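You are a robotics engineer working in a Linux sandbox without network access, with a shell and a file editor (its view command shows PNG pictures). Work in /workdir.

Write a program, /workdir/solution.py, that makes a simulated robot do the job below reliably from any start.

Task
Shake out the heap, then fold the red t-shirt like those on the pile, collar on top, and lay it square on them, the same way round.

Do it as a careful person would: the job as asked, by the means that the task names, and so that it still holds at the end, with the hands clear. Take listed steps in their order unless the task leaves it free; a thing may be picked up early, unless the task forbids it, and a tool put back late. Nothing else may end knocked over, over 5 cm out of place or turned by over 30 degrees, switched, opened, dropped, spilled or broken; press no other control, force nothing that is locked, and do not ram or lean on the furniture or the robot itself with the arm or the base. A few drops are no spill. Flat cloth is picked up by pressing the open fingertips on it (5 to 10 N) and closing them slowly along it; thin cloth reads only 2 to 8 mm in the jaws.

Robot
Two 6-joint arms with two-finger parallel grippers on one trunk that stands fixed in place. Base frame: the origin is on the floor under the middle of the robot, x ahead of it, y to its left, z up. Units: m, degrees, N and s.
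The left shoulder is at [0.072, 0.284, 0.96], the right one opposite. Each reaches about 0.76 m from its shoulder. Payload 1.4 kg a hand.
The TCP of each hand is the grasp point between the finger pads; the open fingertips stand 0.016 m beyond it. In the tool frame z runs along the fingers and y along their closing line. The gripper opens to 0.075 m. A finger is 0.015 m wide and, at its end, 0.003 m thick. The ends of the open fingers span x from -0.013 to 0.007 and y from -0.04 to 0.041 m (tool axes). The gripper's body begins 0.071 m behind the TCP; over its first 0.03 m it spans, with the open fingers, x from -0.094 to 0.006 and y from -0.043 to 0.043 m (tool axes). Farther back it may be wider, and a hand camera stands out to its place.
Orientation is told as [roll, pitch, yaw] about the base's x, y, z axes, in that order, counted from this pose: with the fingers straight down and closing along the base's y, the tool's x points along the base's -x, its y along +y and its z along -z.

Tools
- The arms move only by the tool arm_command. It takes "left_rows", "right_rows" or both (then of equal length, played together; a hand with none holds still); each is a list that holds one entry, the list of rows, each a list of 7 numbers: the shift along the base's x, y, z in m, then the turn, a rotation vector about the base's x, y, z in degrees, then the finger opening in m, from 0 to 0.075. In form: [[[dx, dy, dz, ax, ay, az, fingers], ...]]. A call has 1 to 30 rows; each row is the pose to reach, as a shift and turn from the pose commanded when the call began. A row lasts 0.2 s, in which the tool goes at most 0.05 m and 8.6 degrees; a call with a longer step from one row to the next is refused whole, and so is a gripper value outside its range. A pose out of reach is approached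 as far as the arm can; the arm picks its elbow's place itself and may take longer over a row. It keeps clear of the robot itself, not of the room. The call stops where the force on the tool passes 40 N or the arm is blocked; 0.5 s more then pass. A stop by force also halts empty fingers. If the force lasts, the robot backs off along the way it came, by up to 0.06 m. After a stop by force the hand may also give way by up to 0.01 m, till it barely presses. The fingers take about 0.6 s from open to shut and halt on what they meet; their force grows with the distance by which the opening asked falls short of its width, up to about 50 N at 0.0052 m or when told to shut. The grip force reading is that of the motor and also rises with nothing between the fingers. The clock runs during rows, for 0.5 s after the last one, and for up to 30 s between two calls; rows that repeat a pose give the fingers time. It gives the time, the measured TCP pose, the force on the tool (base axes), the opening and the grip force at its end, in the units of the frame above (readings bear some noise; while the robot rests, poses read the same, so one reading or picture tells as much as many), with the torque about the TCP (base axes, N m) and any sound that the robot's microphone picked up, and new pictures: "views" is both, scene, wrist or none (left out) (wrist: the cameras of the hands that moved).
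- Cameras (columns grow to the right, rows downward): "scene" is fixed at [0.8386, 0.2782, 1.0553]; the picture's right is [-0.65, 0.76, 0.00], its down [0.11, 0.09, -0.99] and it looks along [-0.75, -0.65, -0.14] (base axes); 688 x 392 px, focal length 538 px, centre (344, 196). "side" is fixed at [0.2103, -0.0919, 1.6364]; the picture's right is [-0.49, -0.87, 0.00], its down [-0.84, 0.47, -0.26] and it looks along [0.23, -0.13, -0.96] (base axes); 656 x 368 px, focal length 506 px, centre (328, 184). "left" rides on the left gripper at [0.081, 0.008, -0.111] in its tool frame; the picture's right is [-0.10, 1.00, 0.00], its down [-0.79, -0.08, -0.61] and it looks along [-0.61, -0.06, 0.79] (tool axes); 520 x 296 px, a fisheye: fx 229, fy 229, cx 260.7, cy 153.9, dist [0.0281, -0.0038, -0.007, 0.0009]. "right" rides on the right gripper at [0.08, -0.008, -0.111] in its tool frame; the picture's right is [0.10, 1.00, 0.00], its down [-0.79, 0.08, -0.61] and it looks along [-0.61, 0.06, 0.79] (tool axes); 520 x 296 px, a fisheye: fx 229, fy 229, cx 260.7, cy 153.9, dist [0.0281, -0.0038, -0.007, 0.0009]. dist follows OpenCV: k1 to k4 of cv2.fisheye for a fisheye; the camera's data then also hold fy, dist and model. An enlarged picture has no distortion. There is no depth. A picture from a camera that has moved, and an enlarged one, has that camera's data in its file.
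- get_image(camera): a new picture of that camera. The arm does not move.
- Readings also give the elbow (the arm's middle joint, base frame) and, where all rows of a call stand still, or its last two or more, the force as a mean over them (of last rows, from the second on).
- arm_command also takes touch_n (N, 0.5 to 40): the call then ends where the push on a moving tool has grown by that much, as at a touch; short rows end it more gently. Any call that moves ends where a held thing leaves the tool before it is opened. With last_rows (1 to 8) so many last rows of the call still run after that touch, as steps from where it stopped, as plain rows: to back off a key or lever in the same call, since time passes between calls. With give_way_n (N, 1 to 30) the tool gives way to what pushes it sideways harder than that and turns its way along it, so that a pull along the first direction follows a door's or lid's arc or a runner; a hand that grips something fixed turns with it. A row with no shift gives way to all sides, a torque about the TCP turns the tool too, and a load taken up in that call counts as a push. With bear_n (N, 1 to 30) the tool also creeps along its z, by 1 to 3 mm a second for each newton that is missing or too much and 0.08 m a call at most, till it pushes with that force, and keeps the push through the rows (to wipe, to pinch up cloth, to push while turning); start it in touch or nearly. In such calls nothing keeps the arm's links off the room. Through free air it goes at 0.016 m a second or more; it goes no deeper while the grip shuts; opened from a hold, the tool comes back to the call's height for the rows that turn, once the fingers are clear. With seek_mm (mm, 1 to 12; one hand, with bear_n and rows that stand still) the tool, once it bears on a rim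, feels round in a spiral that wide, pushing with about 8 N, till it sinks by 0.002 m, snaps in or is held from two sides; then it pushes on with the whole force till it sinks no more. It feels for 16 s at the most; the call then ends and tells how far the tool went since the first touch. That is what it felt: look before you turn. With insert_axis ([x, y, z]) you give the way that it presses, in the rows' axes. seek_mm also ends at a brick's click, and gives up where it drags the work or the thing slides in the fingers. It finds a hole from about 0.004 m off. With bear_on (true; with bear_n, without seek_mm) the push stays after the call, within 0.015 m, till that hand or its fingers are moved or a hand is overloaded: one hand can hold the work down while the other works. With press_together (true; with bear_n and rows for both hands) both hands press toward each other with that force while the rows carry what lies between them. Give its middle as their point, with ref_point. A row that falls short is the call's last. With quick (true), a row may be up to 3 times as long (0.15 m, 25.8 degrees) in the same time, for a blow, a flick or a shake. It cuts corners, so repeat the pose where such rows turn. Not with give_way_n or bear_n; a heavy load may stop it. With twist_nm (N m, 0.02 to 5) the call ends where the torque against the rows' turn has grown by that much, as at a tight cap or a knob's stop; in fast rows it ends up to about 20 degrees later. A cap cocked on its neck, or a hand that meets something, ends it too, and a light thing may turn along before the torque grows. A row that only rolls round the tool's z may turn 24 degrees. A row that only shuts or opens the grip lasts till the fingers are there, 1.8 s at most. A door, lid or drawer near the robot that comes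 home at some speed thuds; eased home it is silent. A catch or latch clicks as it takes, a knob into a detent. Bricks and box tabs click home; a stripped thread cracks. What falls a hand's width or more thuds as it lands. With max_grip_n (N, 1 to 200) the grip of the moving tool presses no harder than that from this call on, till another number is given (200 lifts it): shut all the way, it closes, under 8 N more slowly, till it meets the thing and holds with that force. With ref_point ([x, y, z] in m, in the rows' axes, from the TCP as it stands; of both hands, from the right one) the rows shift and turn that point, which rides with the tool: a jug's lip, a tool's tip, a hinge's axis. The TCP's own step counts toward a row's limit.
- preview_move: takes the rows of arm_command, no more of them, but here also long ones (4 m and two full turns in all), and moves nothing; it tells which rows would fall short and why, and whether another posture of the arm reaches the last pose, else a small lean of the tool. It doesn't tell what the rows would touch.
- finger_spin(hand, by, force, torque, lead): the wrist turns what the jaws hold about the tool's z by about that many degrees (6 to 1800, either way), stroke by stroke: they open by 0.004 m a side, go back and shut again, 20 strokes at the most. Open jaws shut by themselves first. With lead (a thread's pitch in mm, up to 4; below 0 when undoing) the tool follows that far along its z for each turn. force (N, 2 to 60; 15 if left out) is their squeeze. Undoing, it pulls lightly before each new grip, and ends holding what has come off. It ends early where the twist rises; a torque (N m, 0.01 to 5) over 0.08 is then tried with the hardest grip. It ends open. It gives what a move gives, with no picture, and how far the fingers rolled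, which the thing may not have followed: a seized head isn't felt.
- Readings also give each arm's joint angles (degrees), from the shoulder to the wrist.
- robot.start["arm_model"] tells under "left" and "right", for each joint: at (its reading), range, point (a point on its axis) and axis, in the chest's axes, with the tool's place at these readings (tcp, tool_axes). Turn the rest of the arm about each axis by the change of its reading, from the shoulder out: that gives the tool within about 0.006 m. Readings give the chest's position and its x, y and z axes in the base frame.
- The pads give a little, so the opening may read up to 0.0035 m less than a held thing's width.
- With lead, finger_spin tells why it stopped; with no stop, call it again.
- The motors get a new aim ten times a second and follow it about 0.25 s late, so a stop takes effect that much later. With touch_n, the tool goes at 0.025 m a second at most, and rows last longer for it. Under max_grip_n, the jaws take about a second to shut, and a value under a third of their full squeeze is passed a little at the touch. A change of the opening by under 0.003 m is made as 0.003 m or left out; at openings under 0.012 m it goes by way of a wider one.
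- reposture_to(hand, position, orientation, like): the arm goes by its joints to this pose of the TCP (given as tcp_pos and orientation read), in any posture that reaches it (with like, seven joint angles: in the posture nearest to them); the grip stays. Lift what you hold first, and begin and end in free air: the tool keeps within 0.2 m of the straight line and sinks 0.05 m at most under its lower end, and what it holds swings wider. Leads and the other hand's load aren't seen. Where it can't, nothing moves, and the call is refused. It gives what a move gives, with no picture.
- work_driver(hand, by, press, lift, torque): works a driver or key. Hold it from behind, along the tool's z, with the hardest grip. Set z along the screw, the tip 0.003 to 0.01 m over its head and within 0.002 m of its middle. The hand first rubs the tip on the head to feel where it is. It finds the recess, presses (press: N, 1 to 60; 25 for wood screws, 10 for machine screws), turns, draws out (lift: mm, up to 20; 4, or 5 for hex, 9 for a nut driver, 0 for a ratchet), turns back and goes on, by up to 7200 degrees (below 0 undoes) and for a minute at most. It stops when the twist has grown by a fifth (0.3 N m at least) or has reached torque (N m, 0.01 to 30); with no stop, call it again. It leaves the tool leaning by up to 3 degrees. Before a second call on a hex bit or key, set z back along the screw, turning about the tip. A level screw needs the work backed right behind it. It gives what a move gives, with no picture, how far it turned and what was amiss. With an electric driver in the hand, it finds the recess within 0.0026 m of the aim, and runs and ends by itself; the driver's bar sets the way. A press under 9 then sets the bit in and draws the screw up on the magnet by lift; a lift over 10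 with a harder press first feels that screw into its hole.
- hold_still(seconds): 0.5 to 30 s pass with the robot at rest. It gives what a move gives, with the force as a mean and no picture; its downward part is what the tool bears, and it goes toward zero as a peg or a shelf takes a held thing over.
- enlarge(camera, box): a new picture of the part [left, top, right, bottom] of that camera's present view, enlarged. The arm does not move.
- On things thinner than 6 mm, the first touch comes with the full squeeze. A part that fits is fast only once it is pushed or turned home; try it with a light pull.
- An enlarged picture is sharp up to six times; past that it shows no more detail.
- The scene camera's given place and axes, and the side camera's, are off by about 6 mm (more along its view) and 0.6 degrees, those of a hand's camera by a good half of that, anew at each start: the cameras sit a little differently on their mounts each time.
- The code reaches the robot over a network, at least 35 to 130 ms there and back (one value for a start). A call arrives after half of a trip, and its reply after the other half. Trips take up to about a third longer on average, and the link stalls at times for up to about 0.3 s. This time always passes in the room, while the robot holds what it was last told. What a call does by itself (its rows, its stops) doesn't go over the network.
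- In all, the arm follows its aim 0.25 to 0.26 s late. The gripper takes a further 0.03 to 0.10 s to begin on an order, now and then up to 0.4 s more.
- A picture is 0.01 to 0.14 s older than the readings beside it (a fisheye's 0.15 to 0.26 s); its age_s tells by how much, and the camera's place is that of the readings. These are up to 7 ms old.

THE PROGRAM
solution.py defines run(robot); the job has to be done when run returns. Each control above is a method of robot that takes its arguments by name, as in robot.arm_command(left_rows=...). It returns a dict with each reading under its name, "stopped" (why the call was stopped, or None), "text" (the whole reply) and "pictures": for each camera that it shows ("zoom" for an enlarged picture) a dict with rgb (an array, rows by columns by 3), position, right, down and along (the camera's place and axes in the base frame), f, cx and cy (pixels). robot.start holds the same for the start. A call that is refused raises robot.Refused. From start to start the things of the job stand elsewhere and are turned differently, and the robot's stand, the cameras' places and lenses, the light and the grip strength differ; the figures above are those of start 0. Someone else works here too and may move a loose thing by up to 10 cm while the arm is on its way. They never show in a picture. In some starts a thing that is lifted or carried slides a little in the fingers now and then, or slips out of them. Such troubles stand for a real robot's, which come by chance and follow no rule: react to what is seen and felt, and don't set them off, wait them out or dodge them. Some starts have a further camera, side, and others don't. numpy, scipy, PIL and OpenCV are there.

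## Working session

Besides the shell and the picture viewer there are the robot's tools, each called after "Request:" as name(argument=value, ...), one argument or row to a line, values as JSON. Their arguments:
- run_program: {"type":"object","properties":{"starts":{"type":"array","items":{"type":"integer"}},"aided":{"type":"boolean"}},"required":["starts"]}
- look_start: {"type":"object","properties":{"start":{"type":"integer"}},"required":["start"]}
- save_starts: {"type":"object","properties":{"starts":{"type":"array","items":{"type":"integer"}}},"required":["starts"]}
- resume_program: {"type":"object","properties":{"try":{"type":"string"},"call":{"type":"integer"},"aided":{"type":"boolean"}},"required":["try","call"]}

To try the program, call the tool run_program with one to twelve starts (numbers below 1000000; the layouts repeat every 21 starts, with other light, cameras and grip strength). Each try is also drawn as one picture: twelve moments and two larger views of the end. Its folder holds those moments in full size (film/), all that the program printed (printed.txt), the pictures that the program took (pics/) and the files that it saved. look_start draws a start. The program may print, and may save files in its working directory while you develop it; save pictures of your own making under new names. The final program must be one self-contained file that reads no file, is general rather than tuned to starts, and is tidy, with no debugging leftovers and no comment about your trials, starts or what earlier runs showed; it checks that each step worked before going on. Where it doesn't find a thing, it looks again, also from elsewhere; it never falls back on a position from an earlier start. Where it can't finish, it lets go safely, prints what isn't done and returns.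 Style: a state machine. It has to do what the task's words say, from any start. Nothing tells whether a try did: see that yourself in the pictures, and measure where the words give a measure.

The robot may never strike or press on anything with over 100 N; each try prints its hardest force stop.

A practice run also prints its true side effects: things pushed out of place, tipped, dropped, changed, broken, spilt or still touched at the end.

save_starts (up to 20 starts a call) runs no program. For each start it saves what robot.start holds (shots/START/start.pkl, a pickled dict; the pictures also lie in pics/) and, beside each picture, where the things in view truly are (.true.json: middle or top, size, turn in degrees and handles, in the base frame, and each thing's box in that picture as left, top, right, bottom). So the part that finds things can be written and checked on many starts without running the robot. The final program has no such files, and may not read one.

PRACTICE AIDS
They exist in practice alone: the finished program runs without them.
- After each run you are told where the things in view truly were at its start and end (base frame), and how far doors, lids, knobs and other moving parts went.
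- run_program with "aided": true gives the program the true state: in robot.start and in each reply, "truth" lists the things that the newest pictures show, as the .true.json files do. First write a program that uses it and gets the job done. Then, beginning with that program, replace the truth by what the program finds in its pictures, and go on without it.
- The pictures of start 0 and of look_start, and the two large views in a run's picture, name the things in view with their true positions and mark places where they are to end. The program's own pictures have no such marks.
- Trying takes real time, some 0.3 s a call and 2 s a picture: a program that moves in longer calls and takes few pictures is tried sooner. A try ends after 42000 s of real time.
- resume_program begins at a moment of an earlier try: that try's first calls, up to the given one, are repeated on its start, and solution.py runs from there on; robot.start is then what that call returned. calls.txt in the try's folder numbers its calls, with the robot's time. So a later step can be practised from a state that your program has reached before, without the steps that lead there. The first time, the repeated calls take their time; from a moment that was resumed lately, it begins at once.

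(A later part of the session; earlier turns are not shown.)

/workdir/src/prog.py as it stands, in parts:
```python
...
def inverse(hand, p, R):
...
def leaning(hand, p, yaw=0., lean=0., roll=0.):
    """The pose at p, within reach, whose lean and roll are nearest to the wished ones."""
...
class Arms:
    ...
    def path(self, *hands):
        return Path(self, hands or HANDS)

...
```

```bash
cd /workdir; cat src/p6_moves.py
```

```text
# ---------------------------------------------------------- handling cloth

ASIDE = {h: forward(h, [-10, 0, 55, 82, 90, 0]) for h in HANDS}
PINCH_Z = TABLE_Z + 0.002


def other(hand):
    return HANDS[1 - HANDS.index(hand)]


def viewpoint(point):
    """The right hand's pose for looking down on this point, past the fingers."""
    outward = np.asarray(point) - BASE['right'][:2]
    past = np.interp(np.linalg.norm(outward), [0.235, 0.32, 0.55], [0, 20, 20])
    return forward('right', [min(heading(outward) + past, 62), 7, 37, 75, 105, -108])


def fingertips_at(hand, point, yaw=0., free=20., lean=0., room=4.):
    """A pose with the fingertips at the point, closing across `yaw` give or take `free`, and fairly upright."""
    options = [(abs(t - lean) + 30 * (d / max(free, 1)) ** 2, yaw + d, t)
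               for d in np.arange(-free, free + 1, 5.) for t in range(-30, 47, 2)]
    for _, y, t in sorted(options):
        R = tool(y, t)
        p = np.asarray(point, float) - FINGERTIP * R[:, 2]
        if trunk_gap(p, R) > 0 and slack(hand, p, R) > room and slack(hand, p + 0.05 * UP, R) > 1:
            return p, R
    raise Trouble(f'the {hand} hand cannot reach {np.round(point, 2)}')


def nearest_to(hand, point, yaw, free, lean=0.):
    """The same, but a point that is too far away is drawn in towards the shoulder."""
    inward = unit(at_height(BASE[hand] - point, 0))
    for distance in np.arange(0.004, 0.15, 0.008):
        try:
            fingertips_at(hand, point + (distance - 0.008) * inward, yaw, free, lean, room=2)
            return fingertips_at(hand, point + max(distance - 0.004, 0) * inward, yaw, free, lean, room=5)
        except Trouble:
            continue
    raise Trouble(f'the {hand} hand cannot reach {np.round(point, 2)}')


def crosswise(hand, point, axis, tilt=0.):
    """A pose with the fingertips at the point that closes along `axis`.

    The fingers point towards the other hand, to keep the wrists apart, and forward by about `tilt`.
    """
    options = [(abs(t - tilt) + 0.7 * abs(inward - 35), t, inward) for t in range(-30, 91, 3) for inward in range(0, 66, 5)]
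    for _, t, inward in sorted(options):
        R = rz(axis) @ ry(-t) @ tool(-90 * SIDE[hand], inward)
        p = np.asarray(point, float) - FINGERTIP * R[:, 2]
        if slack(hand, p, R) > 4:
            return p, R
    raise Trouble(f'the {hand} hand cannot reach {np.round(point, 2)}')


def raised(poses, height):
    return {h: (p + height * UP, R) for h, (p, R) in poses.items()}


def shifted(poses, offsets):
    return {h: (p + at_height(offsets[h], 0), R) for h, (p, R) in poses.items()}


def press_and_close(path, poses, opening, lift):
    """Press the open fingertips on the cloth, close them along it and raise it a little.

    The arm is soft, the more so the farther it reaches: how far it stays above its command tells how hard it presses.
    """
    arms, hands = path.arms, list(poses)

    def by_reach(hand, values):
        return np.interp(np.linalg.norm((poses[hand][0] - BASE[hand])[:2]), [0.3, 0.5, 0.62], values)

    path.fingers(opening, hands).to(raised(poses, 0.05), by_joints=True).to(raised(poses, 0.012), step=0.02)
    path.to({h: (p - by_reach(h, [0.006, 0.011, 0.016]) * UP, R) for h, (p, R) in poses.items()}, rows=3).by(-0.0005 * UP, hands)
    try:
        path.run()
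        missing = {h: by_reach(h, [0.008, 0.017, 0.026]) + arms.deeper[h] - arms.lag(h)[2] for h in hands}
        path.each_by({h: -np.clip(missing[h], -0.006, 0.014) * UP for h in hands})
        path.by(0.002 * UP, hands, opening=0.014, rows=3).by(0.001 * UP, hands, opening=0.).by(0.003 * UP, hands, rows=3)
        path.to(raised(poses, lift), step=0.02).run()
    except Trouble as trouble:
        for h in hands:
            arms.deeper[h] -= 0.003 * (h in str(trouble) and 'force' in str(trouble))
        raise


def pinch(path, cloth, poses, opening=0.035, lift=0.015, thickness=0.):
    """Hover, look and pinch; a hand that catches too little tries again wider and farther into the cloth.

    Returns how far off its pose each hand saw the cloth.
    """
    arms, tips = path.arms, {h: p + FINGERTIP * R[:, 2] for h, (p, R) in poses.items()}
    reply = path.fingers(opening, list(poses)).to(raised(poses, 0.05), by_joints=True).wait(2).run(views='wrist')
    offsets = {h: np.maximum(cloth.offset(reply, h, tips[h]), [-trunk_gap(*poses[h]), -np.inf]) for h in poses}
    for wider, least in ((0., thickness), (0.01, thickness), (0.02, 0.)):
        moved = shifted(poses, {h: offsets[h] + 0.6 * wider * cloth.inward(tips[h]) for h in poses})
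        press_and_close(path, moved, opening + wider, lift)
        poses = {h: pose for h, pose in poses.items() if not arms.holds(h, least)}
        if not poses:
            return offsets
        for h in poses:
            arms.deeper[h] = min(arms.deeper[h] + 0.0015 * (not arms.holds(h)), 0.004)
        let_go(path, list(poses), opening)
    raise Trouble(f"the {' and the '.join(poses)} hand caught no cloth")


def let_go(path, hands=HANDS, opening=0.03):
    return path.by(0.001 * UP, hands, opening=opening).by(0.002 * UP, hands, rows=2)


def draw_back(path, hands=HANDS):
    return path.each_by({h: 0.02 * UP - 0.05 * path.at[h][1][:, 2] for h in hands}, step=0.03)


class Spread:
    """The shirt, held by two pinches. Each hand keeps its turn against the line between them, so that nothing twists."""

    def __init__(self, arms):
        left, right = (arms.aim[h][0] for h in HANDS)
        self.arms, self.half_span, self.taken_at = arms, max(np.linalg.norm(left - right) / 2, 0.125), (left + right) / 2
        self.rolls = {h: wrap(heading(arms.aim[h][1][:, 1]) - heading(left - right)) for h in HANDS}

    def at(self, x, z, lean, y=0.):
        return {h: leaning(h, [x, y + SIDE[h] * self.half_span, z], 0, lean, np.clip(self.rolls[h], -100, 100)) for h in HANDS}

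    def lift(self):
        self.arms.path().to(self.at(0.43, 1.04, 45, self.taken_at[1] / 2)).to(self.at(0.45, 1.27, 75)).run()

    def stretch(self, most):
        """Part the hands until the cloth holds them back."""
        while self.half_span < most:
            self.half_span = min(self.half_span + 0.02, most)
            self.arms.path().to(self.at(0.45, 1.27, 75)).run()
            held_back = (self.arms.lag('right') - self.arms.lag('left'))[1] / 2
            if held_back > 0.009:
                self.half_span -= held_back
                break

    def shake(self):
        path = self.arms.path()
        for x, z in 3 * [(0.53, 1.21), (0.42, 1.3)]:
            path.to(self.at(x, z, 75), step=0.1495, turn=25).wait(1)
        path.to(self.at(0.45, 1.27, 75)).run(quick=True)

    def put_down(self, path):
        draw_back(let_go(path)).run()

    def lay_away(self, hem_x):
        """Let the lower edge down on the table and lay the rest out beyond it."""
        y, far_x = max(self.half_span - 0.235, 0), max(hem_x + 0.3, 0.66)
        near_x = max(far_x - 0.39, 0.3)
        path = self.arms.path().to(self.at(near_x, 1.17, 60, y)).wait(2).to(self.at(near_x, 1.09, 50, y))
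        self.put_down(path.to(self.at(far_x, TABLE_Z + 0.04, 40, y), step=0.04))

    def fling(self, hem_x):
        """Swing the hanging shirt out over the table, draw it down flat towards the robot and let go."""
        path = self.arms.path()
        path.to(self.at(0.33, 1.22, 70)).run()
        for x, z, lean in ((0.42, 1.22, 70), (0.55, 1.21, 78), (0.66, 1.17, 82), (0.67, 1.15, 82), (0.67, 1.04, 74),
                           (0.63, 0.91, 54), (0.57, 0.83, 36)):
            path.to(self.at(x, z, lean), step=0.149, turn=25)
        path.run(quick=True)
        self.draw_to(hem_x)

    def draw_to(self, hem_x):
        self.put_down(self.arms.path().to(self.at(hem_x + 0.015, TABLE_Z + 0.028, 4), step=0.035))


class Side:
    """A side of the spread shirt: the hand next to it takes the sleeve, and the other hand helps at the corner of the hem."""

    def __init__(self, arms, cloth, shirt, hand):
        helper, sign = other(hand), SIDE[hand]
        self.path, self.cloth, self.shirt, self.hand, self.helper, self.sign = arms.path(), cloth, shirt, hand, helper, sign
        self.holds = {hand: cloth.sleeve_hold(shirt, sign), helper: cloth.hem_corner(shirt, sign) + [0.022, -0.012]}
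        self.taken_up = {hand: np.interp(self.holds[hand][1], [0.175, 0.195], [0.046, 0.026]), helper: 0.012}
        self.offsets = {h: np.zeros(2) for h in HANDS}
        corner = at_height(shirt.world(self.holds[helper] * [1, sign]), PINCH_Z)
        self.upright = fingertips_at(helper, corner, shirt.angle, 20, room=8)[1]
        self.waiting = {hand: leaning(hand, [0.5, sign * 0.36, 0.92], 0, 15)}

    def pose(self, hand, point, angle):
        """The fingertips at the point, once the side has turned by this angle; the helper leans over with the cloth."""
        if hand == self.hand:
            return nearest_to(hand, point, self.shirt.angle - self.sign * min(angle / 6, 15), 15)
        axis = self.sign * at_height(towards(self.shirt.angle), 0)
        R = from_rotvec(np.interp(angle, [0, 60, 180], [0, 42, 50]) * axis) @ self.upright
        return point - FINGERTIP * R[:, 2], R

    def at(self, hands, angle, above=0., beyond=0.):
        """Poses on the arc over the fold line."""
        def pose(hand):
            (u, v), c, s = self.holds[hand], np.cos(np.radians(angle)), np.sin(np.radians(angle))
            radius = max(v - FOLD_LINE - self.taken_up[hand] / 2, (v - 0.055) / 2)
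            point = self.shirt.world([u, self.sign * (v - radius * (1 - c) - beyond)]) + self.offsets[hand]
            return self.pose(hand, at_height(point, PINCH_Z + above + 0.7 * radius * s), angle)

        return {h: pose(h) for h in hands}

    def take(self):
        """The helper goes first: leaning over, it makes room for the other hand."""
        self.path.fingers(0.035).to({**self.waiting, **self.at([self.helper], 0, 0.12)}, by_joints=True)
        self.offsets.update(pinch(self.path, self.cloth, self.at([self.helper], 0), lift=0.012))
        self.path.to(self.at([self.helper], 60, 0.01))
        self.offsets.update(pinch(self.path, self.cloth, self.at([self.hand], 0), lift=0.012))
        return self.path.to(self.at(HANDS, 55, 0.01), step=0.035).to(self.at(HANDS, 90, 0.01), step=0.035)

    def fold(self):
        path = self.take().to(self.at(HANDS, 130, 0.01), step=0.035).to(self.at(HANDS, 165, 0.01), step=0.035)
        let_go(path.to(self.at(HANDS, 180, 0.014, -0.003)), opening=0.025).to(self.at(HANDS, 180, 0.024, 0.013))
        path.to({**self.at([self.hand], 180, 0.084, 0.013), **self.at([self.helper], 180, 0.06, 0.08)}, step=0.03)
        path.to({**self.waiting, **self.at([self.helper], 180, 0.12, 0.15)}, by_joints=True).run()

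    def turn_over(self, hem_x):
        """Lift the shirt by this side, carry it outward and lay it down on its other face, like a page."""
        def at(corner, sleeve):
            corner = np.array([hem_x + 0.03, self.sign * corner[0], TABLE_Z + corner[1]])
            sleeve = np.array([min(0.595, corner[0] + apart - 0.04), self.sign * sleeve[0], TABLE_Z + sleeve[1]])
            return {self.helper: self.pose(self.helper, corner, 180), self.hand: leaning(self.hand, sleeve, self.sign * -15, 20)}

        apart = self.holds[self.hand][0] - self.holds[self.helper][0]
        path = self.take().to(at((0.11, 0.2), (0.17, 0.27))).to(at((0.19, 0.33), (0.29, 0.42))).wait(2)
        for corner, sleeve in (((0.12, 0.3), (0.23, 0.36)), ((0., 0.19), (0.1, 0.22)), ((-0.14, 0.025), (-0.04, 0.043))):
            path.to(at(corner, sleeve), step=0.04)
        draw_back(let_go(path)).to(at((-0.22, 0.14), (0.1, 0.2))).run()


def tuck_in(arms, cloth, strip, hand, bulge):
    """Lay what still sticks out beside a folded side inward."""
    def at(v, above=0.):
        return {hand: nearest_to(hand, at_height(strip.world([bulge[0], SIDE[hand] * v]), PINCH_Z + above), strip.angle, 15)}

    path = arms.path(hand)
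    offsets = pinch(path, cloth, at(bulge[1] - 0.014), lift=0.012)
    path.to(shifted(at(FOLD_LINE - 0.005, 0.035), offsets)).to(shifted(at(0.058, 0.025), offsets))
    draw_back(let_go(path, [hand]), [hand]).run()


def across(frame, u, z, half, tilt=0., toe=0.):
    """Poses for both hands on the two sides of a strip, closing along it or, by the angle `toe`, towards its corners."""
    return {h: crosswise(h, at_height(frame.world([u, SIDE[h] * half]), z), frame.angle + SIDE[h] * toe, tilt) for h in HANDS}


def fold_hem_to_collar(arms, cloth, strip, table_edge):
    """Draw the strip nearer by its hem, then turn the hem over to the collar."""
    start = max(0.013, table_edge + 0.025 - strip.origin[0])
    end, (middle, half) = 0.365 - start, cloth.span(strip, start - 0.005, start + 0.03)
    hem = strip.moved([0, middle])
    path = arms.path().fingers(0.045).to(across(hem, start, PINCH_Z + 0.08, half + 0.04), by_joints=True)
    offsets = pinch(path, cloth, across(hem, start, PINCH_Z, half), 0.045, thickness=0.0015)
    strip = strip.moved([min(0.225 - strip.origin[0], 0), 0])

    def at(u, z, tilt=0.):
        return shifted(across(strip, u, z, half, tilt), offsets)

    path.to(at(start, 0.765), step=0.03)
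    for share, z, tilt in ((0.08, 0.83, 0), (0.25, 0.89, -10), (0.5, 0.915, -20), (0.78, 0.87, -30), (0.93, 0.81, -30), (1, 0.78, -30)):
        path.to(at(start + share * (end - start), z, tilt), step=0.04)
    let_go(path).to(at(end + 0.025, 0.795, -30)).by(0.06 * UP)
    path.each_by({h: np.array([-0.08, SIDE[h] * 0.08, 0.03]) for h in HANDS}).run()


def swing_round(arms, cloth, parcel, near_x):
    """Pinch the right end of the fold and lead it round, so that the folded shirt trails half round with its fold taut."""
    def at(point, turn, z):
        azimuth = heading(point - BASE['right'][:2])
        for lean in range(0, 50, 2):
            R = tool(azimuth, lean, parcel.angle - 60 + turn - azimuth)
            p = at_height(point, z) - FINGERTIP * R[:, 2]
            if slack('right', p, R) > 4:
                break
        return {'right': (p, R)}

    hold, radius = parcel.world([0.017, 0.02] - parcel.half), 0.17
    path = arms.path('right')
    pinch(path, cloth, at(hold, 0, PINCH_Z + 0.006), opening=0.05, lift=0.012)
    pivot = np.array([near_x, -0.13]) - radius * towards(220)
    for turn in np.linspace(0, 190, 13):
        path.to(at(pivot + radius * towards(220 + turn), min(turn, 180) - parcel.angle, TABLE_Z + 0.02), step=0.025)
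    draw_back(let_go(path.wait(1), ['right']), ['right']).run()


def lay_on_pile(arms, cloth, parcel, pile):
    """Lift the folded shirt by its fold and lay it on the pile, the collar first and facing up."""
    (fold, half), length = cloth.fold_edge(parcel), 2 * parcel.half[0] + 0.009
    path = arms.path().fingers(0.055).to(across(fold, -0.016, TABLE_Z + 0.09, half + 0.036, -6, 30), by_joints=True)
    offsets = pinch(path, cloth, across(fold, -0.016, PINCH_Z + 0.006, half, -6, 30), 0.055, lift=0.02, thickness=0.005)

    def at(frame, u, z, tilt, toe=0.):
        return shifted(across(frame, u, z, half + 0.006, tilt, toe), offsets)

    for u, height, toe in ((-0.04, 0.13, 20), (-0.1, 0.23, 5), (-0.08, 0.28, 0)):
        path.to(at(fold, u, TABLE_Z + height, 10, toe), step=0.04)
    collar = pile.moved([length / 2, 0])
    path.to(at(collar, 0.04, PILE_TOP + length + 0.02, 10), step=0.04).wait(1)
    path.to(at(collar, 0.035, PILE_TOP + length - 0.01, 10), step=0.02).wait(2)
    for angle in (20, 40, 60, 78, 90):
        c, s = abs(np.cos(np.radians(angle))), np.sin(np.radians(angle))
        path.to(at(collar, 0.035 - (length + 0.02) * s ** 1.35, PILE_TOP + 0.018 + (length - 0.028) * c ** 1.35, 10 + angle / 2), step=0.03)
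    let_go(path.wait(2), opening=0.035).to(at(collar, -length - 0.015, PILE_TOP + 0.05, 55), step=0.02).by(0.06 * UP)
    path.by([0, 0.12, 0.04], ['left']).run()
```

```bash
cd /workdir; cat src/p8_job.py
```

```text
# ----------------------------------------------------------------- the job

MIDDLE, RIGHT, FAR_RIGHT = np.array([(0.48, 0.), (0.5, -0.33), (0.52, -0.72)])
WORK_AREA = Box(0.55, 0., 0, [0.35, 0.24])
CLEAR_NECKLINE, FAINT_NECKLINE = 6.8, 3.
LEAST_HEM_LIKENESS = {'away': 0.6, 'upright': 0.6, 'turned': 0.4}  # by how the shirt was last laid down
MOST_VISITS = {'inspect_shirt': 24, 'fold_in_half': 12, 'fetch_pile': 12, 'return_pile': 14}


class Job:
    """A state machine: each state looks, checks what was done before, takes one step and returns the next state."""

    def __init__(self, robot):
        self.eyes = Eyes(robot)
        self.arms = Arms(robot, self.eyes.joint_errors)
        self.visits, self.troubles = Counter(), 0
        self.tray = self.tray_home = self.pile = self.pile_home = None
        self.shirt_at, self.shirt, self.parcel = RIGHT, None, None
        self.laid, self.hem_shakes, self.sleeve_shakes, self.turns, self.tucks = None, 0, 0, 0, 0
        self.pile_away, self.stacked, self.given_up = False, False, False
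        self.not_done = []

    def run(self):
        state = self.find_table
        while state:
            self.visits[state.__name__] += 1
            if self.visits[state.__name__] > MOST_VISITS.get(state.__name__, 6):
                state = self.give_up(state)
                continue
            try:
                state, self.troubles = state(), 0
            except Trouble as trouble:
                print(f'{state.__name__}: {trouble}')
                self.troubles += 1
                self.free_hands()
        print('Not done: ' + '; '.join(self.not_done) if self.not_done else 'The shirt lies folded on the pile.')

    def give_up(self, state):
        """Note what is left undone and go on to what can still be put back."""
        if state == self.finish:
            return None
        if state == self.return_tray:
            self.not_done.append('the tray is not back in its place')
            return self.finish
        if state == self.return_pile:
            self.not_done.append('the pile is not back in its place')
        else:
            self.not_done.append(f'the shirt is not folded on the pile ({state.__name__} failed)')
        self.given_up = True
        if self.pile_away and state != self.return_pile:
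            return self.return_pile
        return self.return_tray if self.tray_home else self.finish

    def free_hands(self):
        """Put down whatever the hands still hold, and raise them."""
        arms = self.arms
        for _ in range(3):
            try:
                path = arms.path()
                carrying = [h for h in HANDS if arms.holds(h) and arms.aim[h][0][2] > TABLE_Z + 0.2]
                if len(carrying) == 1:
                    idle = other(carrying[0])
                    path.fingers(0.04, [idle]).to({idle: ASIDE[idle]}, by_joints=True)
                for x, z, lean in ((0.55, 1.15, 75), (0.56, 0.9, 45), (self.hem_x + 0.1, 0.78, 10)) if carrying else ():
                    y, half_span = 0.05 * self.pile_away, 0.125 * (len(carrying) - 1)
                    path.to({h: leaning(h, [x, y + SIDE[h] * half_span, z], 0, lean) for h in carrying})
                low = [h for h in HANDS if path.at[h][0][2] < TABLE_Z + 0.2]
                draw_back(let_go(path), low).by(0.04 * UP, low).run(max_grip_n=200)
                return arms.get_in_step()
            except Trouble as trouble:
                print(f'freeing the hands: {trouble}')

    # ---- looking

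    @property
    def hem_x(self):
        """How far from the robot to lay the hem."""
        return np.clip(self.eyes.corner[0] + 0.015, 0.295, 0.39)

    def look(self, point):
        goals = {'right': viewpoint(point)}
        if np.linalg.norm(self.arms.aim['left'][0] - ASIDE['left'][0]) > 0.05:
            goals['left'] = ASIDE['left']
        path = self.arms.path(*goals).to(goals, by_joints=True, opening=0.).wait(2)
        return self.eyes.survey(path.run(views='wrist'), 'right')

    def find(self, name, finder, point):
        """Look for a thing where it should be, then all along the table; returns it and the view."""
        for place in (point, point + [0, 0.12], point - [0, 0.12], MIDDLE, RIGHT, FAR_RIGHT):
            view = self.look(place)
            thing = finder(self.eyes, view)
            if thing:
                return thing, view
        raise Trouble(f'the {name} is not to be seen')

    def find_shirt(self):
        cloth = self.find('shirt', find_cloth, self.shirt_at)[0]
        if cloth.top.in_sight(cloth.outline).mean() < 0.95 and np.linalg.norm(cloth.middle - self.shirt_at) > 0.04:
            cloth = self.find('shirt', find_cloth, cloth.middle)[0]
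        self.shirt_at = cloth.middle
        return cloth

    # ---- making room

    def find_table(self):
        arms, eyes = self.arms, self.eyes
        if not eyes.calibrate(arms.reply):
            swing = 12 * self.visits['find_table']
            goals = {'left': forward('left', [swing - 30, 2, 44, 81, 60, 112]), 'right': viewpoint(MIDDLE - [0, swing / 500])}
            if not eyes.calibrate(arms.path().to(goals, by_joints=True, opening=0.).wait(2).run(views='wrist')):
                raise Trouble("the table's corner is not to be seen")
        near, left = eyes.corner
        goals = {'left': leaning('left', [near + 0.07, left - 0.08, 0.83], 0, -16), 'right': viewpoint(MIDDLE)}
        eyes.calibrate(arms.path().to(goals, by_joints=True, opening=0.).wait(2).run(views='wrist'))
        return self.park_tray

    def park_tray(self):
        """Slide the tray out of the only place that both hands reach."""
        self.tray = self.find('tray', find_tray, self.tray.origin if self.tray else MIDDLE)[0].lengthwise(45)
        if WORK_AREA.gap(self.tray.place, self.tray.half) > 0:
            return self.inspect_shirt
        self.tray_home = self.tray_home or self.tray
        self.tray = slide_tray(self.arms, self.tray, Frame(min(self.eyes.corner[0] + 0.54, 0.79), -0.39, 0))
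        return self.park_tray

    # ---- spreading the shirt out

    def inspect_shirt(self):
        """Judge how the shirt lies, and take the step that brings it nearer to lying flat on its face.

        Hanging by its hem lets the shoulders fall out, and hanging by its sleeves lets the hem fall out.
        """
        cloth = self.find_shirt()
        corners, likeness = cloth.hem()
        if likeness > LEAST_HEM_LIKENESS.get(self.laid, 1):
            left, right = corners
            self.shirt, half = cloth.body(Frame(*(left + right) / 2, heading(left - right) - 90), HALF_WIDTH)
            length, aside = self.shirt.local(cloth.neck(self.shirt).origin)
            wide = half > HALF_WIDTH - 0.009 and not any(cloth.flaw_of_side(self.shirt, side) for side in (1, -1))
            straight = length > LENGTH - 0.04 and abs(aside) < 0.03 and abs(self.shirt.angle) < 9 and abs(self.shirt.origin[1]) < 0.04
            if wide and straight and self.shirt.origin[0] > self.hem_x + 0.05:
                return self.draw_nearer(cloth, corners)
            if wide and straight and self.face_up(cloth):
                return self.turn_over(cloth)
            if self.hem_shakes < 1 + wide and not (wide and straight and length > LENGTH - 0.023):
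                return self.shake_by_hem(cloth, corners)
            sleeves = min(cloth.extent(self.shirt, side, ARMPIT - 0.03, LENGTH) for side in (1, -1))
            if wide and straight and (sleeves > HALF_WIDTH + 0.018 or self.sleeve_shakes >= 2):
                return self.fold_left
        if self.laid and self.sleeve_shakes < 4:
            askew = self.laid == 'askew' or self.laid == 'away' and likeness < 0.6
            self.sleeve_shakes += 1
            return self.shake_by_ends(cloth, cloth.sleeve_tips_askew(self.sleeve_shakes - 1) if askew else cloth.sleeve_tips())
        self.sleeve_shakes = 0
        return self.shake_by_ends(cloth)

    def face_up(self, cloth):
        """Whether the front of the collar shows; with each turn of the shirt it has to show more clearly."""
        return neckline(self.eyes, cloth.view, cloth.neck(self.shirt), CLOTH_Z)[0] > CLEAR_NECKLINE + 0.7 * min(self.turns, 3)

    def grips(self, cloth, tips, inset, yaws, free):
        """Poses just inside these tips, the farther in the more often it has gone wrong, and clear of the trunk."""
        def pose(hand, tip, yaw):
            x, y = tip + (inset + 0.005 * min(self.troubles, 4)) * cloth.inward(tip)
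            x = max(x, self.eyes.corner[0] + 0.012, BASE[hand][0] + 0.275 * abs(y - BASE[hand][1]))
            return fingertips_at(hand, (x, y, PINCH_Z), yaw, free)

        return {h: pose(h, tip, yaw) for h, tip, yaw in zip(HANDS, tips, yaws)}

    def take(self, cloth, poses, opening):
        path = self.arms.path().fingers(opening)
        path.to({h: (p + [0, SIDE[h] * 0.04, 0.12], R) for h, (p, R) in poses.items()}, by_joints=True)
        pinch(path, cloth, poses, opening, lift=0.03)
        self.shirt_at, self.laid = MIDDLE, None
        return Spread(self.arms)

    def take_hem(self, cloth, corners):
        return self.take(cloth, self.grips(cloth, corners, 0.014, (0, 0), 25), 0.04)

    def shake_by_ends(self, cloth, *wished):
        """Take the shirt by the wished pair of tips, or else by tips that lie far apart, and shake it out."""
        inset, opening = (0.014, 0.035) if self.laid else (0.008, 0.03)
        pairs = cloth.far_ends()
        for tips in (*wished, *pairs[:max(3, len(pairs) // 10)]):
            try:
                poses = self.grips(cloth, tips, inset, [heading(tip - BASE[h][:2]) for h, tip in zip(HANDS, tips)], 30)
            except Trouble:
                continue
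            if min(arms_gap(poses), arms_gap(raised(poses, 0.05))) < self.arms.least_gap:
                continue
            held = self.take(cloth, poses, opening)
            held.lift()
            held.stretch(0.28)
            held.shake()
            held.stretch(0.28)
            held.lay_away(self.hem_x)
            self.hem_shakes, self.laid = 0, 'askew' if held.half_span > 0.255 else 'away'
            return self.inspect_shirt
        return self.move_to_middle(cloth)

    def move_to_middle(self, cloth, height=0.):
        """With one hand, lay the shirt where both reach it; from the pile it is lifted clear first."""
        hand = 'left' if self.shirt_at[1] > 0 else 'right'
        tip = cloth.tip(heading(np.array([self.hem_x, 0]) - self.shirt_at))
        point = at_height(tip + (0.012 + height / 2) * cloth.inward(tip), PINCH_Z + height)
        path = self.arms.path().to({other(hand): ASIDE[other(hand)]}, by_joints=True)
        pinch(path, cloth, {hand: fingertips_at(hand, point, heading(point - BASE[hand]), 60)}, lift=0.03)
        goal = np.array([self.hem_x + 0.12, -SIDE[hand] * (0.12 if height else 0.06)])
        for place in (self.shirt_at, goal) if height else ():
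            path.to({hand: leaning(hand, at_height(place, 1.2), heading(place - BASE[hand][:2]), 45)})
        path.to({hand: leaning(hand, at_height(goal, 0.79 + height), SIDE[hand] * -40)}, step=0.035)
        draw_back(let_go(path, [hand]), [hand]).run()
        self.shirt_at, self.laid = MIDDLE, None
        return self.inspect_shirt

    def shake_by_hem(self, cloth, corners):
        held = self.take_hem(cloth, corners)
        self.hem_shakes += 1
        held.lift()
        held.stretch(HALF_WIDTH - 0.01)
        if self.hem_shakes > 1:
            held.shake()
        held.fling(self.hem_x)
        self.laid = 'upright'
        return self.inspect_shirt

    def draw_nearer(self, cloth, corners):
        self.take_hem(cloth, corners).draw_to(self.hem_x)
        self.laid = 'upright'
        return self.inspect_shirt

    def turn_over(self, cloth):
        Side(self.arms, cloth, self.shirt, 'left').turn_over(self.hem_x)
        self.laid, self.hem_shakes, self.sleeve_shakes, self.turns = 'turned', 0, 0, self.turns + 1
        return self.inspect_shirt

    # ---- folding

    def start_over(self, flaw, laid=None):
        print(f'starting over: {flaw}')
        self.laid, self.hem_shakes, self.tucks, self.stacked = laid, 0, 0, False
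        return self.return_pile if self.pile_away else self.inspect_shirt

    def fold_left(self):
        return self.fold('left', self.fold_right)

    def fold_right(self):
        return self.fold('right', self.fold_in_half)

    def fold(self, hand, then):
        cloth, side = self.find_shirt(), SIDE[hand]
        shirt = self.shirt = cloth.follow(self.shirt, side)
        flaw = cloth.flaw_of_side(shirt, side)
        if flaw:
            return self.start_over(flaw, 'upright')
        Side(self.arms, cloth, shirt, hand).fold()
        return then

    def fold_in_half(self):
        cloth = self.find_shirt()
        strip = cloth.headed_for_neck(Frame(*cloth.body(self.shirt, FOLD_LINE)[0].origin, self.shirt.angle))
        for hand in HANDS:
            bulge = cloth.bulge(strip, SIDE[hand])
            if bulge is not None and self.tucks < 3:
                self.tucks += 1
                tuck_in(self.arms, cloth, strip, hand, bulge)
                return self.fold_in_half
        flaw = cloth.flaw_of_fold(strip, 1) or cloth.flaw_of_fold(strip, -1)
        if flaw:
            return self.start_over(flaw, 'upright')
        fold_hem_to_collar(self.arms, cloth, strip, self.eyes.corner[0])
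        self.shirt_at = np.array([0.55, strip.origin[1]])
        return self.turn_round

    def find_parcel(self, angle, z=TABLE_Z):
        """The folded shirt, headed for its collar, which lies roughly this way (None if it has come undone), and its cloth."""
        cloth = Cloth(self.eyes, self.find_shirt().view, z + 0.7 * SHIRT_HEIGHT)
        parcel = find_parcel(cloth.top)
        parcel = parcel and parcel.turned_to(angle)
        folded = parcel and (abs(2 * parcel.half - [PARCEL_LENGTH, 2 * FOLD_LINE]) < 0.04).all()
        return parcel if folded else None, cloth

    def turn_round(self):
        """Turn the folded shirt so that, flipped onto the pile, it has its collar where the pile's are."""
        parcel, cloth = self.find_parcel(0)
        if not parcel:
            return self.start_over('the folded shirt is not square')
        swing_round(self.arms, cloth, parcel, max(0.3, self.eyes.corner[0] - 0.03))
        self.shirt_at = MIDDLE
        return self.check_turn

    def check_turn(self):
        self.parcel = self.find_parcel(180)[0]
        if not self.parcel or abs(wrap(self.parcel.angle - 180)) > 25:
            return self.start_over('the folded shirt did not turn as a whole')
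        return self.fetch_pile

    # ---- stacking

    def slide_pile(self, goal, tolerance, holds_for, move, obstacles):
        """Slide the pile one arc further; returns False once it is at the goal, or can't come nearer."""
        def allowed(places):
            free = [box.gap(places, self.pile.half) > 0.02 for box in obstacles if box]
            return np.all(free + [places[:, 0] > self.eyes.corner[0] + 0.05], axis=0)

        plan = plan_slide(self.pile, goal, np.array(tolerance), holds_for, allowed)
        if plan:
            self.pile_away = True
            move(self.arms, plan[0], self.pile.place, plan[1])
            self.pile = Box(*plan[1], self.pile.half)
        return bool(plan)

    def fetch_pile(self):
        pile, view = self.find('pile', find_pile, self.pile.origin if self.pile else FAR_RIGHT)
        if not self.pile_away:
            pile = pile.lengthwise(0)
            ends = [neckline(self.eyes, view, pile.moved([sign * pile.half[0], 0], 90 - 90 * sign), PILE_TOP)[0] for sign in (1, -1)]
            self.pile = self.pile_home = pile.turned_to(pile.angle + (180 if ends[1] > max(2 * ends[0], CLEAR_NECKLINE + 1) else 0))
        self.pile = Box(*pile.lengthwise(self.pile.angle).place, self.pile_home.half)
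        beside = self.parcel.corners()[:, 1].min() - self.pile.half[1] - 0.04
        goal = np.array([max(0.42, self.eyes.corner[0] + 0.08), min(beside, -0.215), 0])
        if self.slide_pile(goal, (0.025, 0.02, 8), tow_holds, tow, [self.tray, self.parcel]):
            return self.fetch_pile
        if np.linalg.norm(self.pile.origin - goal[:2]) > 0.06:
            raise Trouble('the pile cannot be brought within reach of both hands')
        return self.stack

    def stack(self):
        parcel, cloth = self.find_parcel(self.parcel.angle)
        if not parcel:
            return self.start_over('the folded shirt has come undone')
        lay_on_pile(self.arms, cloth, parcel, self.pile)
        self.shirt_at = self.pile.origin
        return self.check_stack

    def check_stack(self):
        parcel, cloth = self.find_parcel(self.pile.angle, PILE_TOP)
        clearness, aside = neckline(self.eyes, cloth.view, self.pile.moved([self.pile.half[0] + 0.005, 0]), cloth.top.z, 0.06)
        square = parcel and abs(self.pile.local(parcel.corners()) - self.pile.local(self.pile.corners())).max() < 0.035
        if not square or clearness < FAINT_NECKLINE or abs(aside) > 0.033:
            flaw = 'the shirt does not lie square on the pile with its collar in the middle'
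            if self.visits['check_stack'] < 3:
                self.move_to_middle(cloth, PILE_HEIGHT)
                return self.start_over(flaw)
            self.not_done.append(flaw)
        self.stacked = True
        return self.return_pile

    # ---- tidying up

    def return_pile(self):
        pile = self.find('pile', find_stack if self.stacked else find_pile, self.pile.origin)[0]
        self.pile = Box(*pile.turned_to(self.pile.angle).place, self.pile_home.half)
        if self.slide_pile(self.pile_home.place, (0.014, 0.014, 7), push_holds, push, [self.tray]):
            return self.return_pile
        if np.linalg.norm(self.pile.origin - self.pile_home.origin) > 0.045:
            raise Trouble('the pile cannot be pushed to its place')
        self.pile_away = False
        return self.return_tray if self.stacked or self.given_up else self.inspect_shirt

    def return_tray(self):
        home = self.tray_home
        if home:
            self.tray = self.find('tray', find_tray, self.tray.origin)[0].lengthwise(45)
        if not home or np.linalg.norm(self.tray.origin - home.origin) < 0.03 and abs(self.tray.angle - home.angle) < 14:
            return self.finish
        self.tray = slide_tray(self.arms, self.tray, home)
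        return self.return_tray

    def finish(self):
        self.arms.path().to(ASIDE, by_joints=True, opening=0.04).run()


def run(robot):
    Job(robot).run()
```

```bash
cd /workdir; cat src/p5_shirt.py src/harness.py; cat /tmp/v1.py 2>/dev/null || ls tools_tmp
```

```text
# ------------------------------------------------------ the shirt's shape
#
# The shirt's frame lies in the middle of its hem and heads for its collar.

HALF_WIDTH, LENGTH, ARMPIT, SLEEVE_SPAN = 0.16, 0.425, 0.26, 0.45
CLOTH_Z = TABLE_Z + 0.006
FOLD_LINE, PARCEL_LENGTH = 0.091, 0.22
FARTHEST_HOLD = 0.71


class Cloth:
    """The outline of the red cloth, whose edges lie at height z."""

    def __init__(self, eyes, view, z=CLOTH_Z):
        self.eyes, self.view = eyes, view
        self.top = top = eyes.top(view, z)
        self.outline, self.area = top.outline(top.coloured(*RED))
        mask = np.zeros(top.clear.shape, np.uint8)
        if self.area:
            cv2.fillPoly(mask, [np.round((self.outline - top.origin) / top.cell)[:, ::-1].astype(np.int32)], 1)
        self.points = top.points[mask > 0]
        self.middle = self.points.mean(0) if self.area else None
        inner, outer = (cv2.distanceTransform(m, cv2.DIST_L2, 5) for m in (mask, 1 - mask))
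        self._depth = (inner - outer) * top.cell

    def depth(self, points):
        """How far inside the outline the points lie; negative outside."""
        return self.top.value(self._depth + 1, points) - 1

    def offset(self, reply, hand, point):
        """How far the cloth round this point lies from where it was seen from afar.

        A camera that looks at it at a slant tells only how far it lies to the side.
        """
        (x, y), view = point[:2], self.eyes.view(reply, hand)
        close = self.eyes.top(view, self.top.z, (x - 0.05, x + 0.05, y - 0.05, y + 0.05))
        red, distance = close.coloured(*RED) > 0, np.linalg.norm(close.points - (x, y), axis=-1)
        known = close.clear & (distance < 0.05) & (red | (close.rgb.max(2) > 0.35))
        if known.sum() < 300:
            return np.zeros(2)
        shifts = np.mgrid[-0.046:0.047:0.002, -0.046:0.047:0.002].reshape(2, -1).T
        depth = self.depth(close.points[known] - shifts[:, None])
        wrong = np.clip(np.where(red[known], -depth, depth) / 0.004 + 0.5, 0, 1)
        misfit = np.average(wrong, 1, np.exp(-(distance[known] / 0.04) ** 2))
        best = (misfit + 50 * (shifts ** 2).sum(1)).argmin()
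        sight = unit(view.position - point)
        ahead, doubt = unit(sight[:2]), np.interp(sight[2], [0.65, 0.8], [1, 0.1])
        shift = shifts[best] - doubt * (shifts[best] @ ahead) * ahead
        if misfit[best] > 0.2 or np.linalg.norm(shift) > 0.04:
            raise Trouble('the shirt is not where it was seen')
        return np.clip(shift, -0.01, 0.01)

    def tip(self, direction, near=None, within=0.06):
        """The outline's outermost point in this direction, if so wished of those near a point."""
        ahead = self.outline @ towards(direction)
        if near is not None:
            ahead = ahead - 2 * np.maximum(np.linalg.norm(self.outline - near, axis=1) - within, 0)
        return self.outline[ahead.argmax()]

    def inward(self, point):
        """The direction that leads into the cloth from a point near its edge."""
        distances = np.linalg.norm(self.points - point[:2], axis=1)
        return unit(self.points[distances < distances.min() + 0.035].mean(0) - point[:2])

    def tips(self):
        return np.unique([self.tip(direction) for direction in range(0, 360, 10)], axis=0)

    def far_ends(self):
        """Pairs of tips, each with the left one first; those that lie farthest apart come first."""
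        tips = sorted(self.tips(), key=lambda tip: tip[1])
        return sorted(((a, b) for i, a in enumerate(tips) for b in tips[:i]), key=lambda ends: -np.linalg.norm(ends[0] - ends[1]))

    def hem(self):
        """The two tips most like the ends of a hem on the near side, and how like (0 to 1)."""
        best = None, 0.
        for a, b in self.far_ends():
            up = unit(turned(b - a, 90))
            if 1.45 * HALF_WIDTH < np.linalg.norm(b - a) < 2.15 * HALF_WIDTH and abs(heading(up)) < 30 and up @ (self.middle - a) > 0:
                edges = np.vstack([np.linspace(a, b, 20), np.linspace(a, a + 0.12 * up, 10), np.linspace(b, b + 0.12 * up, 10)])
                likeness = np.exp(-(self.depth(edges) / 0.018) ** 2).mean()
                best = max(best, ((a, b), likeness), key=lambda pair: pair[1])
        return best

    def sleeve_tips(self):
        """The outermost points, left and right, of the far half, as far as the hands reach it."""
        x = self.outline[:, 0]
        points = self.outline[(x >= min(self.middle[0], 0.6)) & (x < 0.67)]
        return [points[(points @ towards(60 * s)).argmax()] for s in (1, -1)] if len(points) else self.far_ends()[0]

    def sleeve_tips_askew(self, guess):
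        """After it hung by one sleeve only: the other sleeve, which lies nearest, and one of the ends it hung by, the likelier first."""
        nearest = self.tip(180)
        ends = sorted(self.sleeve_tips(), key=lambda end: abs(np.linalg.norm(end - nearest) - SLEEVE_SPAN))
        return sorted([nearest, ends[guess % 2]], key=lambda tip: -tip[1])

    def body(self, guess, half):
        """The frame and half width that fit the hem and the sides below the sleeves."""
        points = self.outline[guess.local(self.outline)[:, 0] < ARMPIT - 0.04]
        if len(points) < 50:
            raise Trouble('the shirt is not where it was laid')

        def errors(x):
            u, v = Frame(*x[:3]).local(points).T
            return np.maximum(-u, abs(v) - x[3])

        x = least_squares(errors, [*guess.place, half], loss='cauchy', f_scale=0.004, x_scale=[1, 1, 300, 1]).x
        return Frame(*x[:3]), x[3]

    def follow(self, frame, side):
        """The shirt's frame again, by the hem, the collar and the side that is still spread out."""
        u, v = frame.local(self.outline).T
        hem, edge = (u < 0.03) & (abs(v) < 0.06), (u > 0.06) & (u < ARMPIT - 0.04) & (side * v > FOLD_LINE + 0.03)
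        if min(hem.sum(), edge.sum()) >= 10:
            frame = frame.moved([np.median(u[hem]), np.polyfit(u[edge], v[edge], 1)[1] - side * HALF_WIDTH])
        return self.headed_for_neck(frame)

    def headed_for_neck(self, frame):
        return Frame(*frame.origin, heading(self.neck(frame).origin - frame.origin))

    def neck(self, frame):
        """The middle of the collar's edge, between its two tips, as a frame that heads like the shirt's."""
        ends = [self.tip(frame.angle + 15 * s, frame.world([LENGTH + 0.01, 0.052 * s]), 0.03) for s in (1, -1)]
        return Frame(*np.mean(ends, 0), frame.angle).moved([-0.012, 0])

    def extent(self, frame, side, low, high):
        """How far the cloth reaches to this side (1 left, -1 right) between two levels above the hem."""
        u, v = frame.local(self.outline).T
        return np.max(side * v[(u > low) & (u < high)], initial=-1.)

    def sleeve_hold(self, frame, side):
        """Where to take a sleeve, in the shirt's frame and mirrored to its left."""
        u, v = frame.local(self.points).T
        sleeve = (u > ARMPIT - 0.04) & (u < max(FARTHEST_HOLD - frame.origin[0], ARMPIT + 0.03))
        outer = sleeve & (side * v > (side * v[sleeve]).max() - 0.03)
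        return np.array([u[outer].mean(), side * v[outer].mean()])

    def hem_corner(self, frame, side):
        """Where the hem and a side meet, in the shirt's frame and mirrored to its left."""
        u, v = frame.local(self.outline).T
        v = side * v
        close = (u < 0.1) & (v > HALF_WIDTH - 0.06)
        if close.sum() < 20:
            raise Trouble('a corner of the hem is not to be seen')
        return np.array([np.percentile(u[close], 10), np.percentile(v[close & (u < u[close].min() + 0.05)], 85)])

    def span(self, frame, low, high):
        """The middle of the cloth between two levels, and half the span to hold it by."""
        left, right = (self.extent(frame, side, low, high) for side in (1, -1))
        return (left - right) / 2, np.clip((left + right) / 2 - 0.02, 0.064, 0.08)

    def fold_edge(self, parcel):
        """The middle of the folded shirt's fold, as a frame that heads away from the collar, and half the span to hold it by."""
        frame = parcel.moved([-parcel.half[0], 0], 180)
        middle, half = self.span(frame, -0.04, -0.012)
        u, v = frame.local(self.outline).T
        ends = [(np.max(u[abs(v - end) < 0.006], initial=-0.03), end) for end in (middle + half, middle - half)]
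        return frame.moved(np.mean(ends, 0), heading(np.subtract(*ends)) - 90), half

    def flaw_of_side(self, frame, side):
        """What keeps this side from lying spread out, or None."""
        if self.extent(frame, side, ARMPIT - 0.03, LENGTH) < HALF_WIDTH - 0.012:
            return 'a sleeve is turned in'
        if self.depth(frame.world([LENGTH - 0.05, side * 0.11])) < 0:
            return 'a shoulder is turned in'
        edge = frame.world([(u, side * HALF_WIDTH) for u in np.arange(0.04, 0.21, 0.02)])
        if self.depth(edge).min() < -0.02 or self.depth(frame.world([0, side * HALF_WIDTH])) < -0.035:
            return 'a side is turned in'

    def flaw_of_fold(self, frame, side):
        """What is wrong with this side, which has been turned over, or None."""
        widths = [self.extent(frame, side, u, u + 0.06) for u in np.arange(0.02, 0.36, 0.06)]
        if max(widths) > FOLD_LINE + 0.028 or min(widths) < FOLD_LINE - 0.03:
            return 'a side is not folded straight'

    def bulge(self, frame, side):
        """Where the upper half of a folded side sticks out, in the shirt's frame and mirrored to its left; None if it doesn't."""
        u, v = frame.local(self.outline).T
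        out = (u > LENGTH / 2) & (side * v > FOLD_LINE + 0.017)
        if out.sum() > 5:
            return np.array([u[out].mean(), np.percentile(side * v[out], 80)])


def find_cloth(eyes, view):
    cloth = Cloth(eyes, view)
    return cloth if cloth.area > 0.008 else None
"""Dev harness: logs states, keeps replies, can begin at a given state."""
from dev import *
import prog
from prog import *
prog.print=log
class Stop(Exception): pass
def show(x):
    if isinstance(x,Box): return f'Box({x.place} {2*x.half})'
    if isinstance(x,Frame): return f'Frame({x.place})'
    if isinstance(x,(Arms,Eyes,View,Cloth,Path,dict)) or callable(x): return '.'
    if isinstance(x,float): return '%.3f'%x
    if isinstance(x,(tuple,list)): return '('+', '.join(map(show,x))+')'
    return str(x)
def spy(name):
    f=getattr(prog,name)
    def g(*a,**k):
        if name.startswith(('find','neckline','plan')):
            r=f(*a,**k); log('   ',name,*map(show,a),'->',show(r) if not isinstance(r,Cloth) else 'area %.3f len %.3f hem %.2f'%(r.area,np.ptp(r.outline[:,0]),r.hem()[1])); return r
        log('  >',name,*map(show,a)); return f(*a,**k)
    setattr(prog,name,g)
for n in 'find_tray find_pile find_stack find_parcel find_cloth neckline plan_slide slide_tray tow push swing_round lay_on_pile fold_hem_to_collar tuck_in'.split(): spy(n)
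def spy_method(name):
    f=getattr(Job,name)
    def g(s,*a,**k): log('  >>',name,*map(show,a)); return f(s,*a,**k)
    setattr(Job,name,g)
for n in 'shake_by_ends shake_by_hem move_to_middle turn_over draw_nearer'.split(): spy_method(n)
_off=Cloth.offset
def offset(s,reply,hand,point):
    r=_off(s,reply,hand,point); log('    offset',hand,point,r); return r
Cloth.offset=offset
def spy_spread(name):
    f=getattr(Spread,name)
    def g(s,*a,**k):
        r=f(s,*a,**k); log('    held',name,*map(show,a),'half_span %.3f'%s.half_span,[round(v) for v in s.rolls.values()])
        if name in('stretch','shake') and s.arms.robot.peek: s.arms.robot.get_image(camera='scene')
        return r
    setattr(Spread,name,g)
for n in 'stretch shake lay_away fling draw_to'.split(): spy_spread(n)
_fof=Cloth.flaw_of_fold
def flaw_of_fold(s,frame,side):
    log('    widths',side,[round(float(s.extent(frame,side,u,u+.06)),3) for u in np.arange(.02,.36,.06)]); return _fof(s,frame,side)
Cloth.flaw_of_fold=flaw_of_fold
_side=Side.take
def take(s):
    log('  > fold_side . .',show(s.shirt),s.hand,s.holds); return _side(s)
Side.take=take
_body=Cloth.body
def body(s,guess,h):
    frame,half=_body(s,guess,h); log('    body',show(frame),'half %.3f'%half,'neck',frame.local(s.neck(frame).origin),'sleeves',[float(round(s.extent(frame,k,ARMPIT-.03,LENGTH),3)) for k in(1,-1)],[s.flaw_of_side(frame,k) for k in(1,-1)] if h>.1 else ''); return frame,half
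Cloth.body=body
STATES='find_table park_tray inspect_shirt fold_left fold_right fold_in_half turn_round check_turn fetch_pile stack check_stack return_pile return_tray finish'.split()
def go(robot,begin=None,stop=(),cls=Job,minutes=600,peek=False):
    t0=time.time()
    rec=Rec(robot); rec.peek=peek; job=rec.job=cls(rec)
    def wrap_state(name,f):
        def g():
            log('==',name,'call',rec.n,'t %.0f'%job.arms.reply['t'],'min %.0f'%((time.time()-t0)/60))
            if name in stop or time.time()-t0>60*minutes: raise Stop
            return f()
        g.__name__=name; return g
    for n in STATES: setattr(job,n,wrap_state(n,getattr(job,n)))
    if begin:
        def find_table(): return begin(job)
        job.find_table=find_table
    try: job.run()
    except Stop: pass
    except Exception:
        import traceback; log(traceback.format_exc()); print('CRASH')
    return job
def old_calibration(job,*specs):
    for run,n in specs: job.eyes.calibrate(load(run)[n][3])
"""v1.py RUN calls z-list : top views + zoom + scene"""
import sys,os; sys.path.insert(0,'/workdir')
from tops import *
R=sys.argv[1]; L=load(R); ims=[]
for n,E,v in surveys(R,[int(c) for c in sys.argv[2].split(',') if c]):
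    t=next((t for t in L[n][3].get('truth',[]) if t['name'].startswith('red')),None); z=.754 if t['centre'][2]<.785 else .796
    c=Cloth(E,v,z); x,y=(c.outline.min(0)+c.outline.max(0))/2; hl=max(.16,np.ptp(c.outline[:,0])/2+.01)
    top=E.top(v,z,(x-hl,x+hl,y-hl*.85,y+hl*.85),2*hl/340); im=picture(top)
    for c,col in zip(t['own_corners']+[t['neck']],((0,255,0),(255,0,0),(0,160,0),(255,160,0),(0,255,255))): cv2.circle(im,tuple(px(top,c)),2,col,-1)
    cv2.putText(im,f"#{n} {t['top_z']}",(2,11),0,.4,(255,0,0),1); ims.append(im)
top=np.hstack([i[:338,:287] for i in ims]); rest=[]
for spec in sys.argv[3:]:
    n,cam=spec.split(':'); p=L[int(n)][3]['pictures'][cam]['rgb'][...,::-1]; rest.append(cv2.resize(p,(int(p.shape[1]*300/p.shape[0]),300)))
sheet([top]+([np.hstack(rest)] if rest else []),1)
```

```bash
cd /workdir; python3 - <<'E'
import sys; sys.path.insert(0,'src')
from prog import *
for p in ([.42,.02,.80],[.42,.0,.80],[.42,.05,.8]):
    try:
        P,R=leaning('left',p,-90,62); print(P,R[:,2],inverse('left',P,R))
    except Trouble as e: print(e)
E
ls runs | tail -5; ls /tmp/*.py | wc -l
```

```text
[0.42 0.02 0.8 ] [ 5.40649472e-17 -8.82947593e-01 -4.69471563e-01] [ 23.13628704  38.13183585 114.92624316  -9.52152642  35.71461795
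 -47.69341463]
[0.42 0.   0.8 ] [ 5.40649472e-17 -8.82947593e-01 -4.69471563e-01] [ 25.77313009  39.28588412 113.39169918 -11.95238902  37.33393551
 -44.19571441]
[0.42 0.05 0.8 ] [ 5.40649472e-17 -8.82947593e-01 -4.69471563e-01] [ 18.98073564  36.74032739 116.41702533  -4.61175809  33.39041362
 -53.77216868]
031_start116
031_start119
031_start121
031_start125
032_start106
78
```

Request:
resume_program(
  try="031_start106",
  call=46,
  aided=true,
)

```text
start 106: the program ran to its end; ended at 293 s after 38 calls; force stops 0; side effects: kids pile was pushed out of place; picture: runs/033_start106/film.png
truly, at the start (base frame, m): red t-shirt middle [0.344, -0.327, 0.774], its own corners (two of the hem, then the upper outer ends) [[0.41, -0.326, 0.742], [0.363, -0.323, 0.742], [0.315, -0.233, 0.741], [0.393, -0.4, 0.741]], the middle of its top edge [0.271, -0.327, 0.747], 19% lying open; cardboard flat middle [0.528, 0.086, 0.767], turned -66.0 degrees; folded yellow t-shirt middle [0.466, -0.735, 0.771], turned -70.0 degrees
truly, at the end (base frame, m): red t-shirt middle [0.396, -0.228, 0.793], its own corners (two of the hem, then the upper outer ends) [[0.477, -0.14, 0.789], [0.477, -0.335, 0.778], [0.432, -0.257, 0.787], [0.461, -0.2, 0.79]], the middle of its top edge [0.518, -0.248, 0.783], 34% lying open; folded yellow t-shirt middle [0.423, -0.223, 0.771], turned -93.0 degrees; folded blue t-shirt middle [0.421, -0.235, 0.75], turned -96.0 degrees
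```

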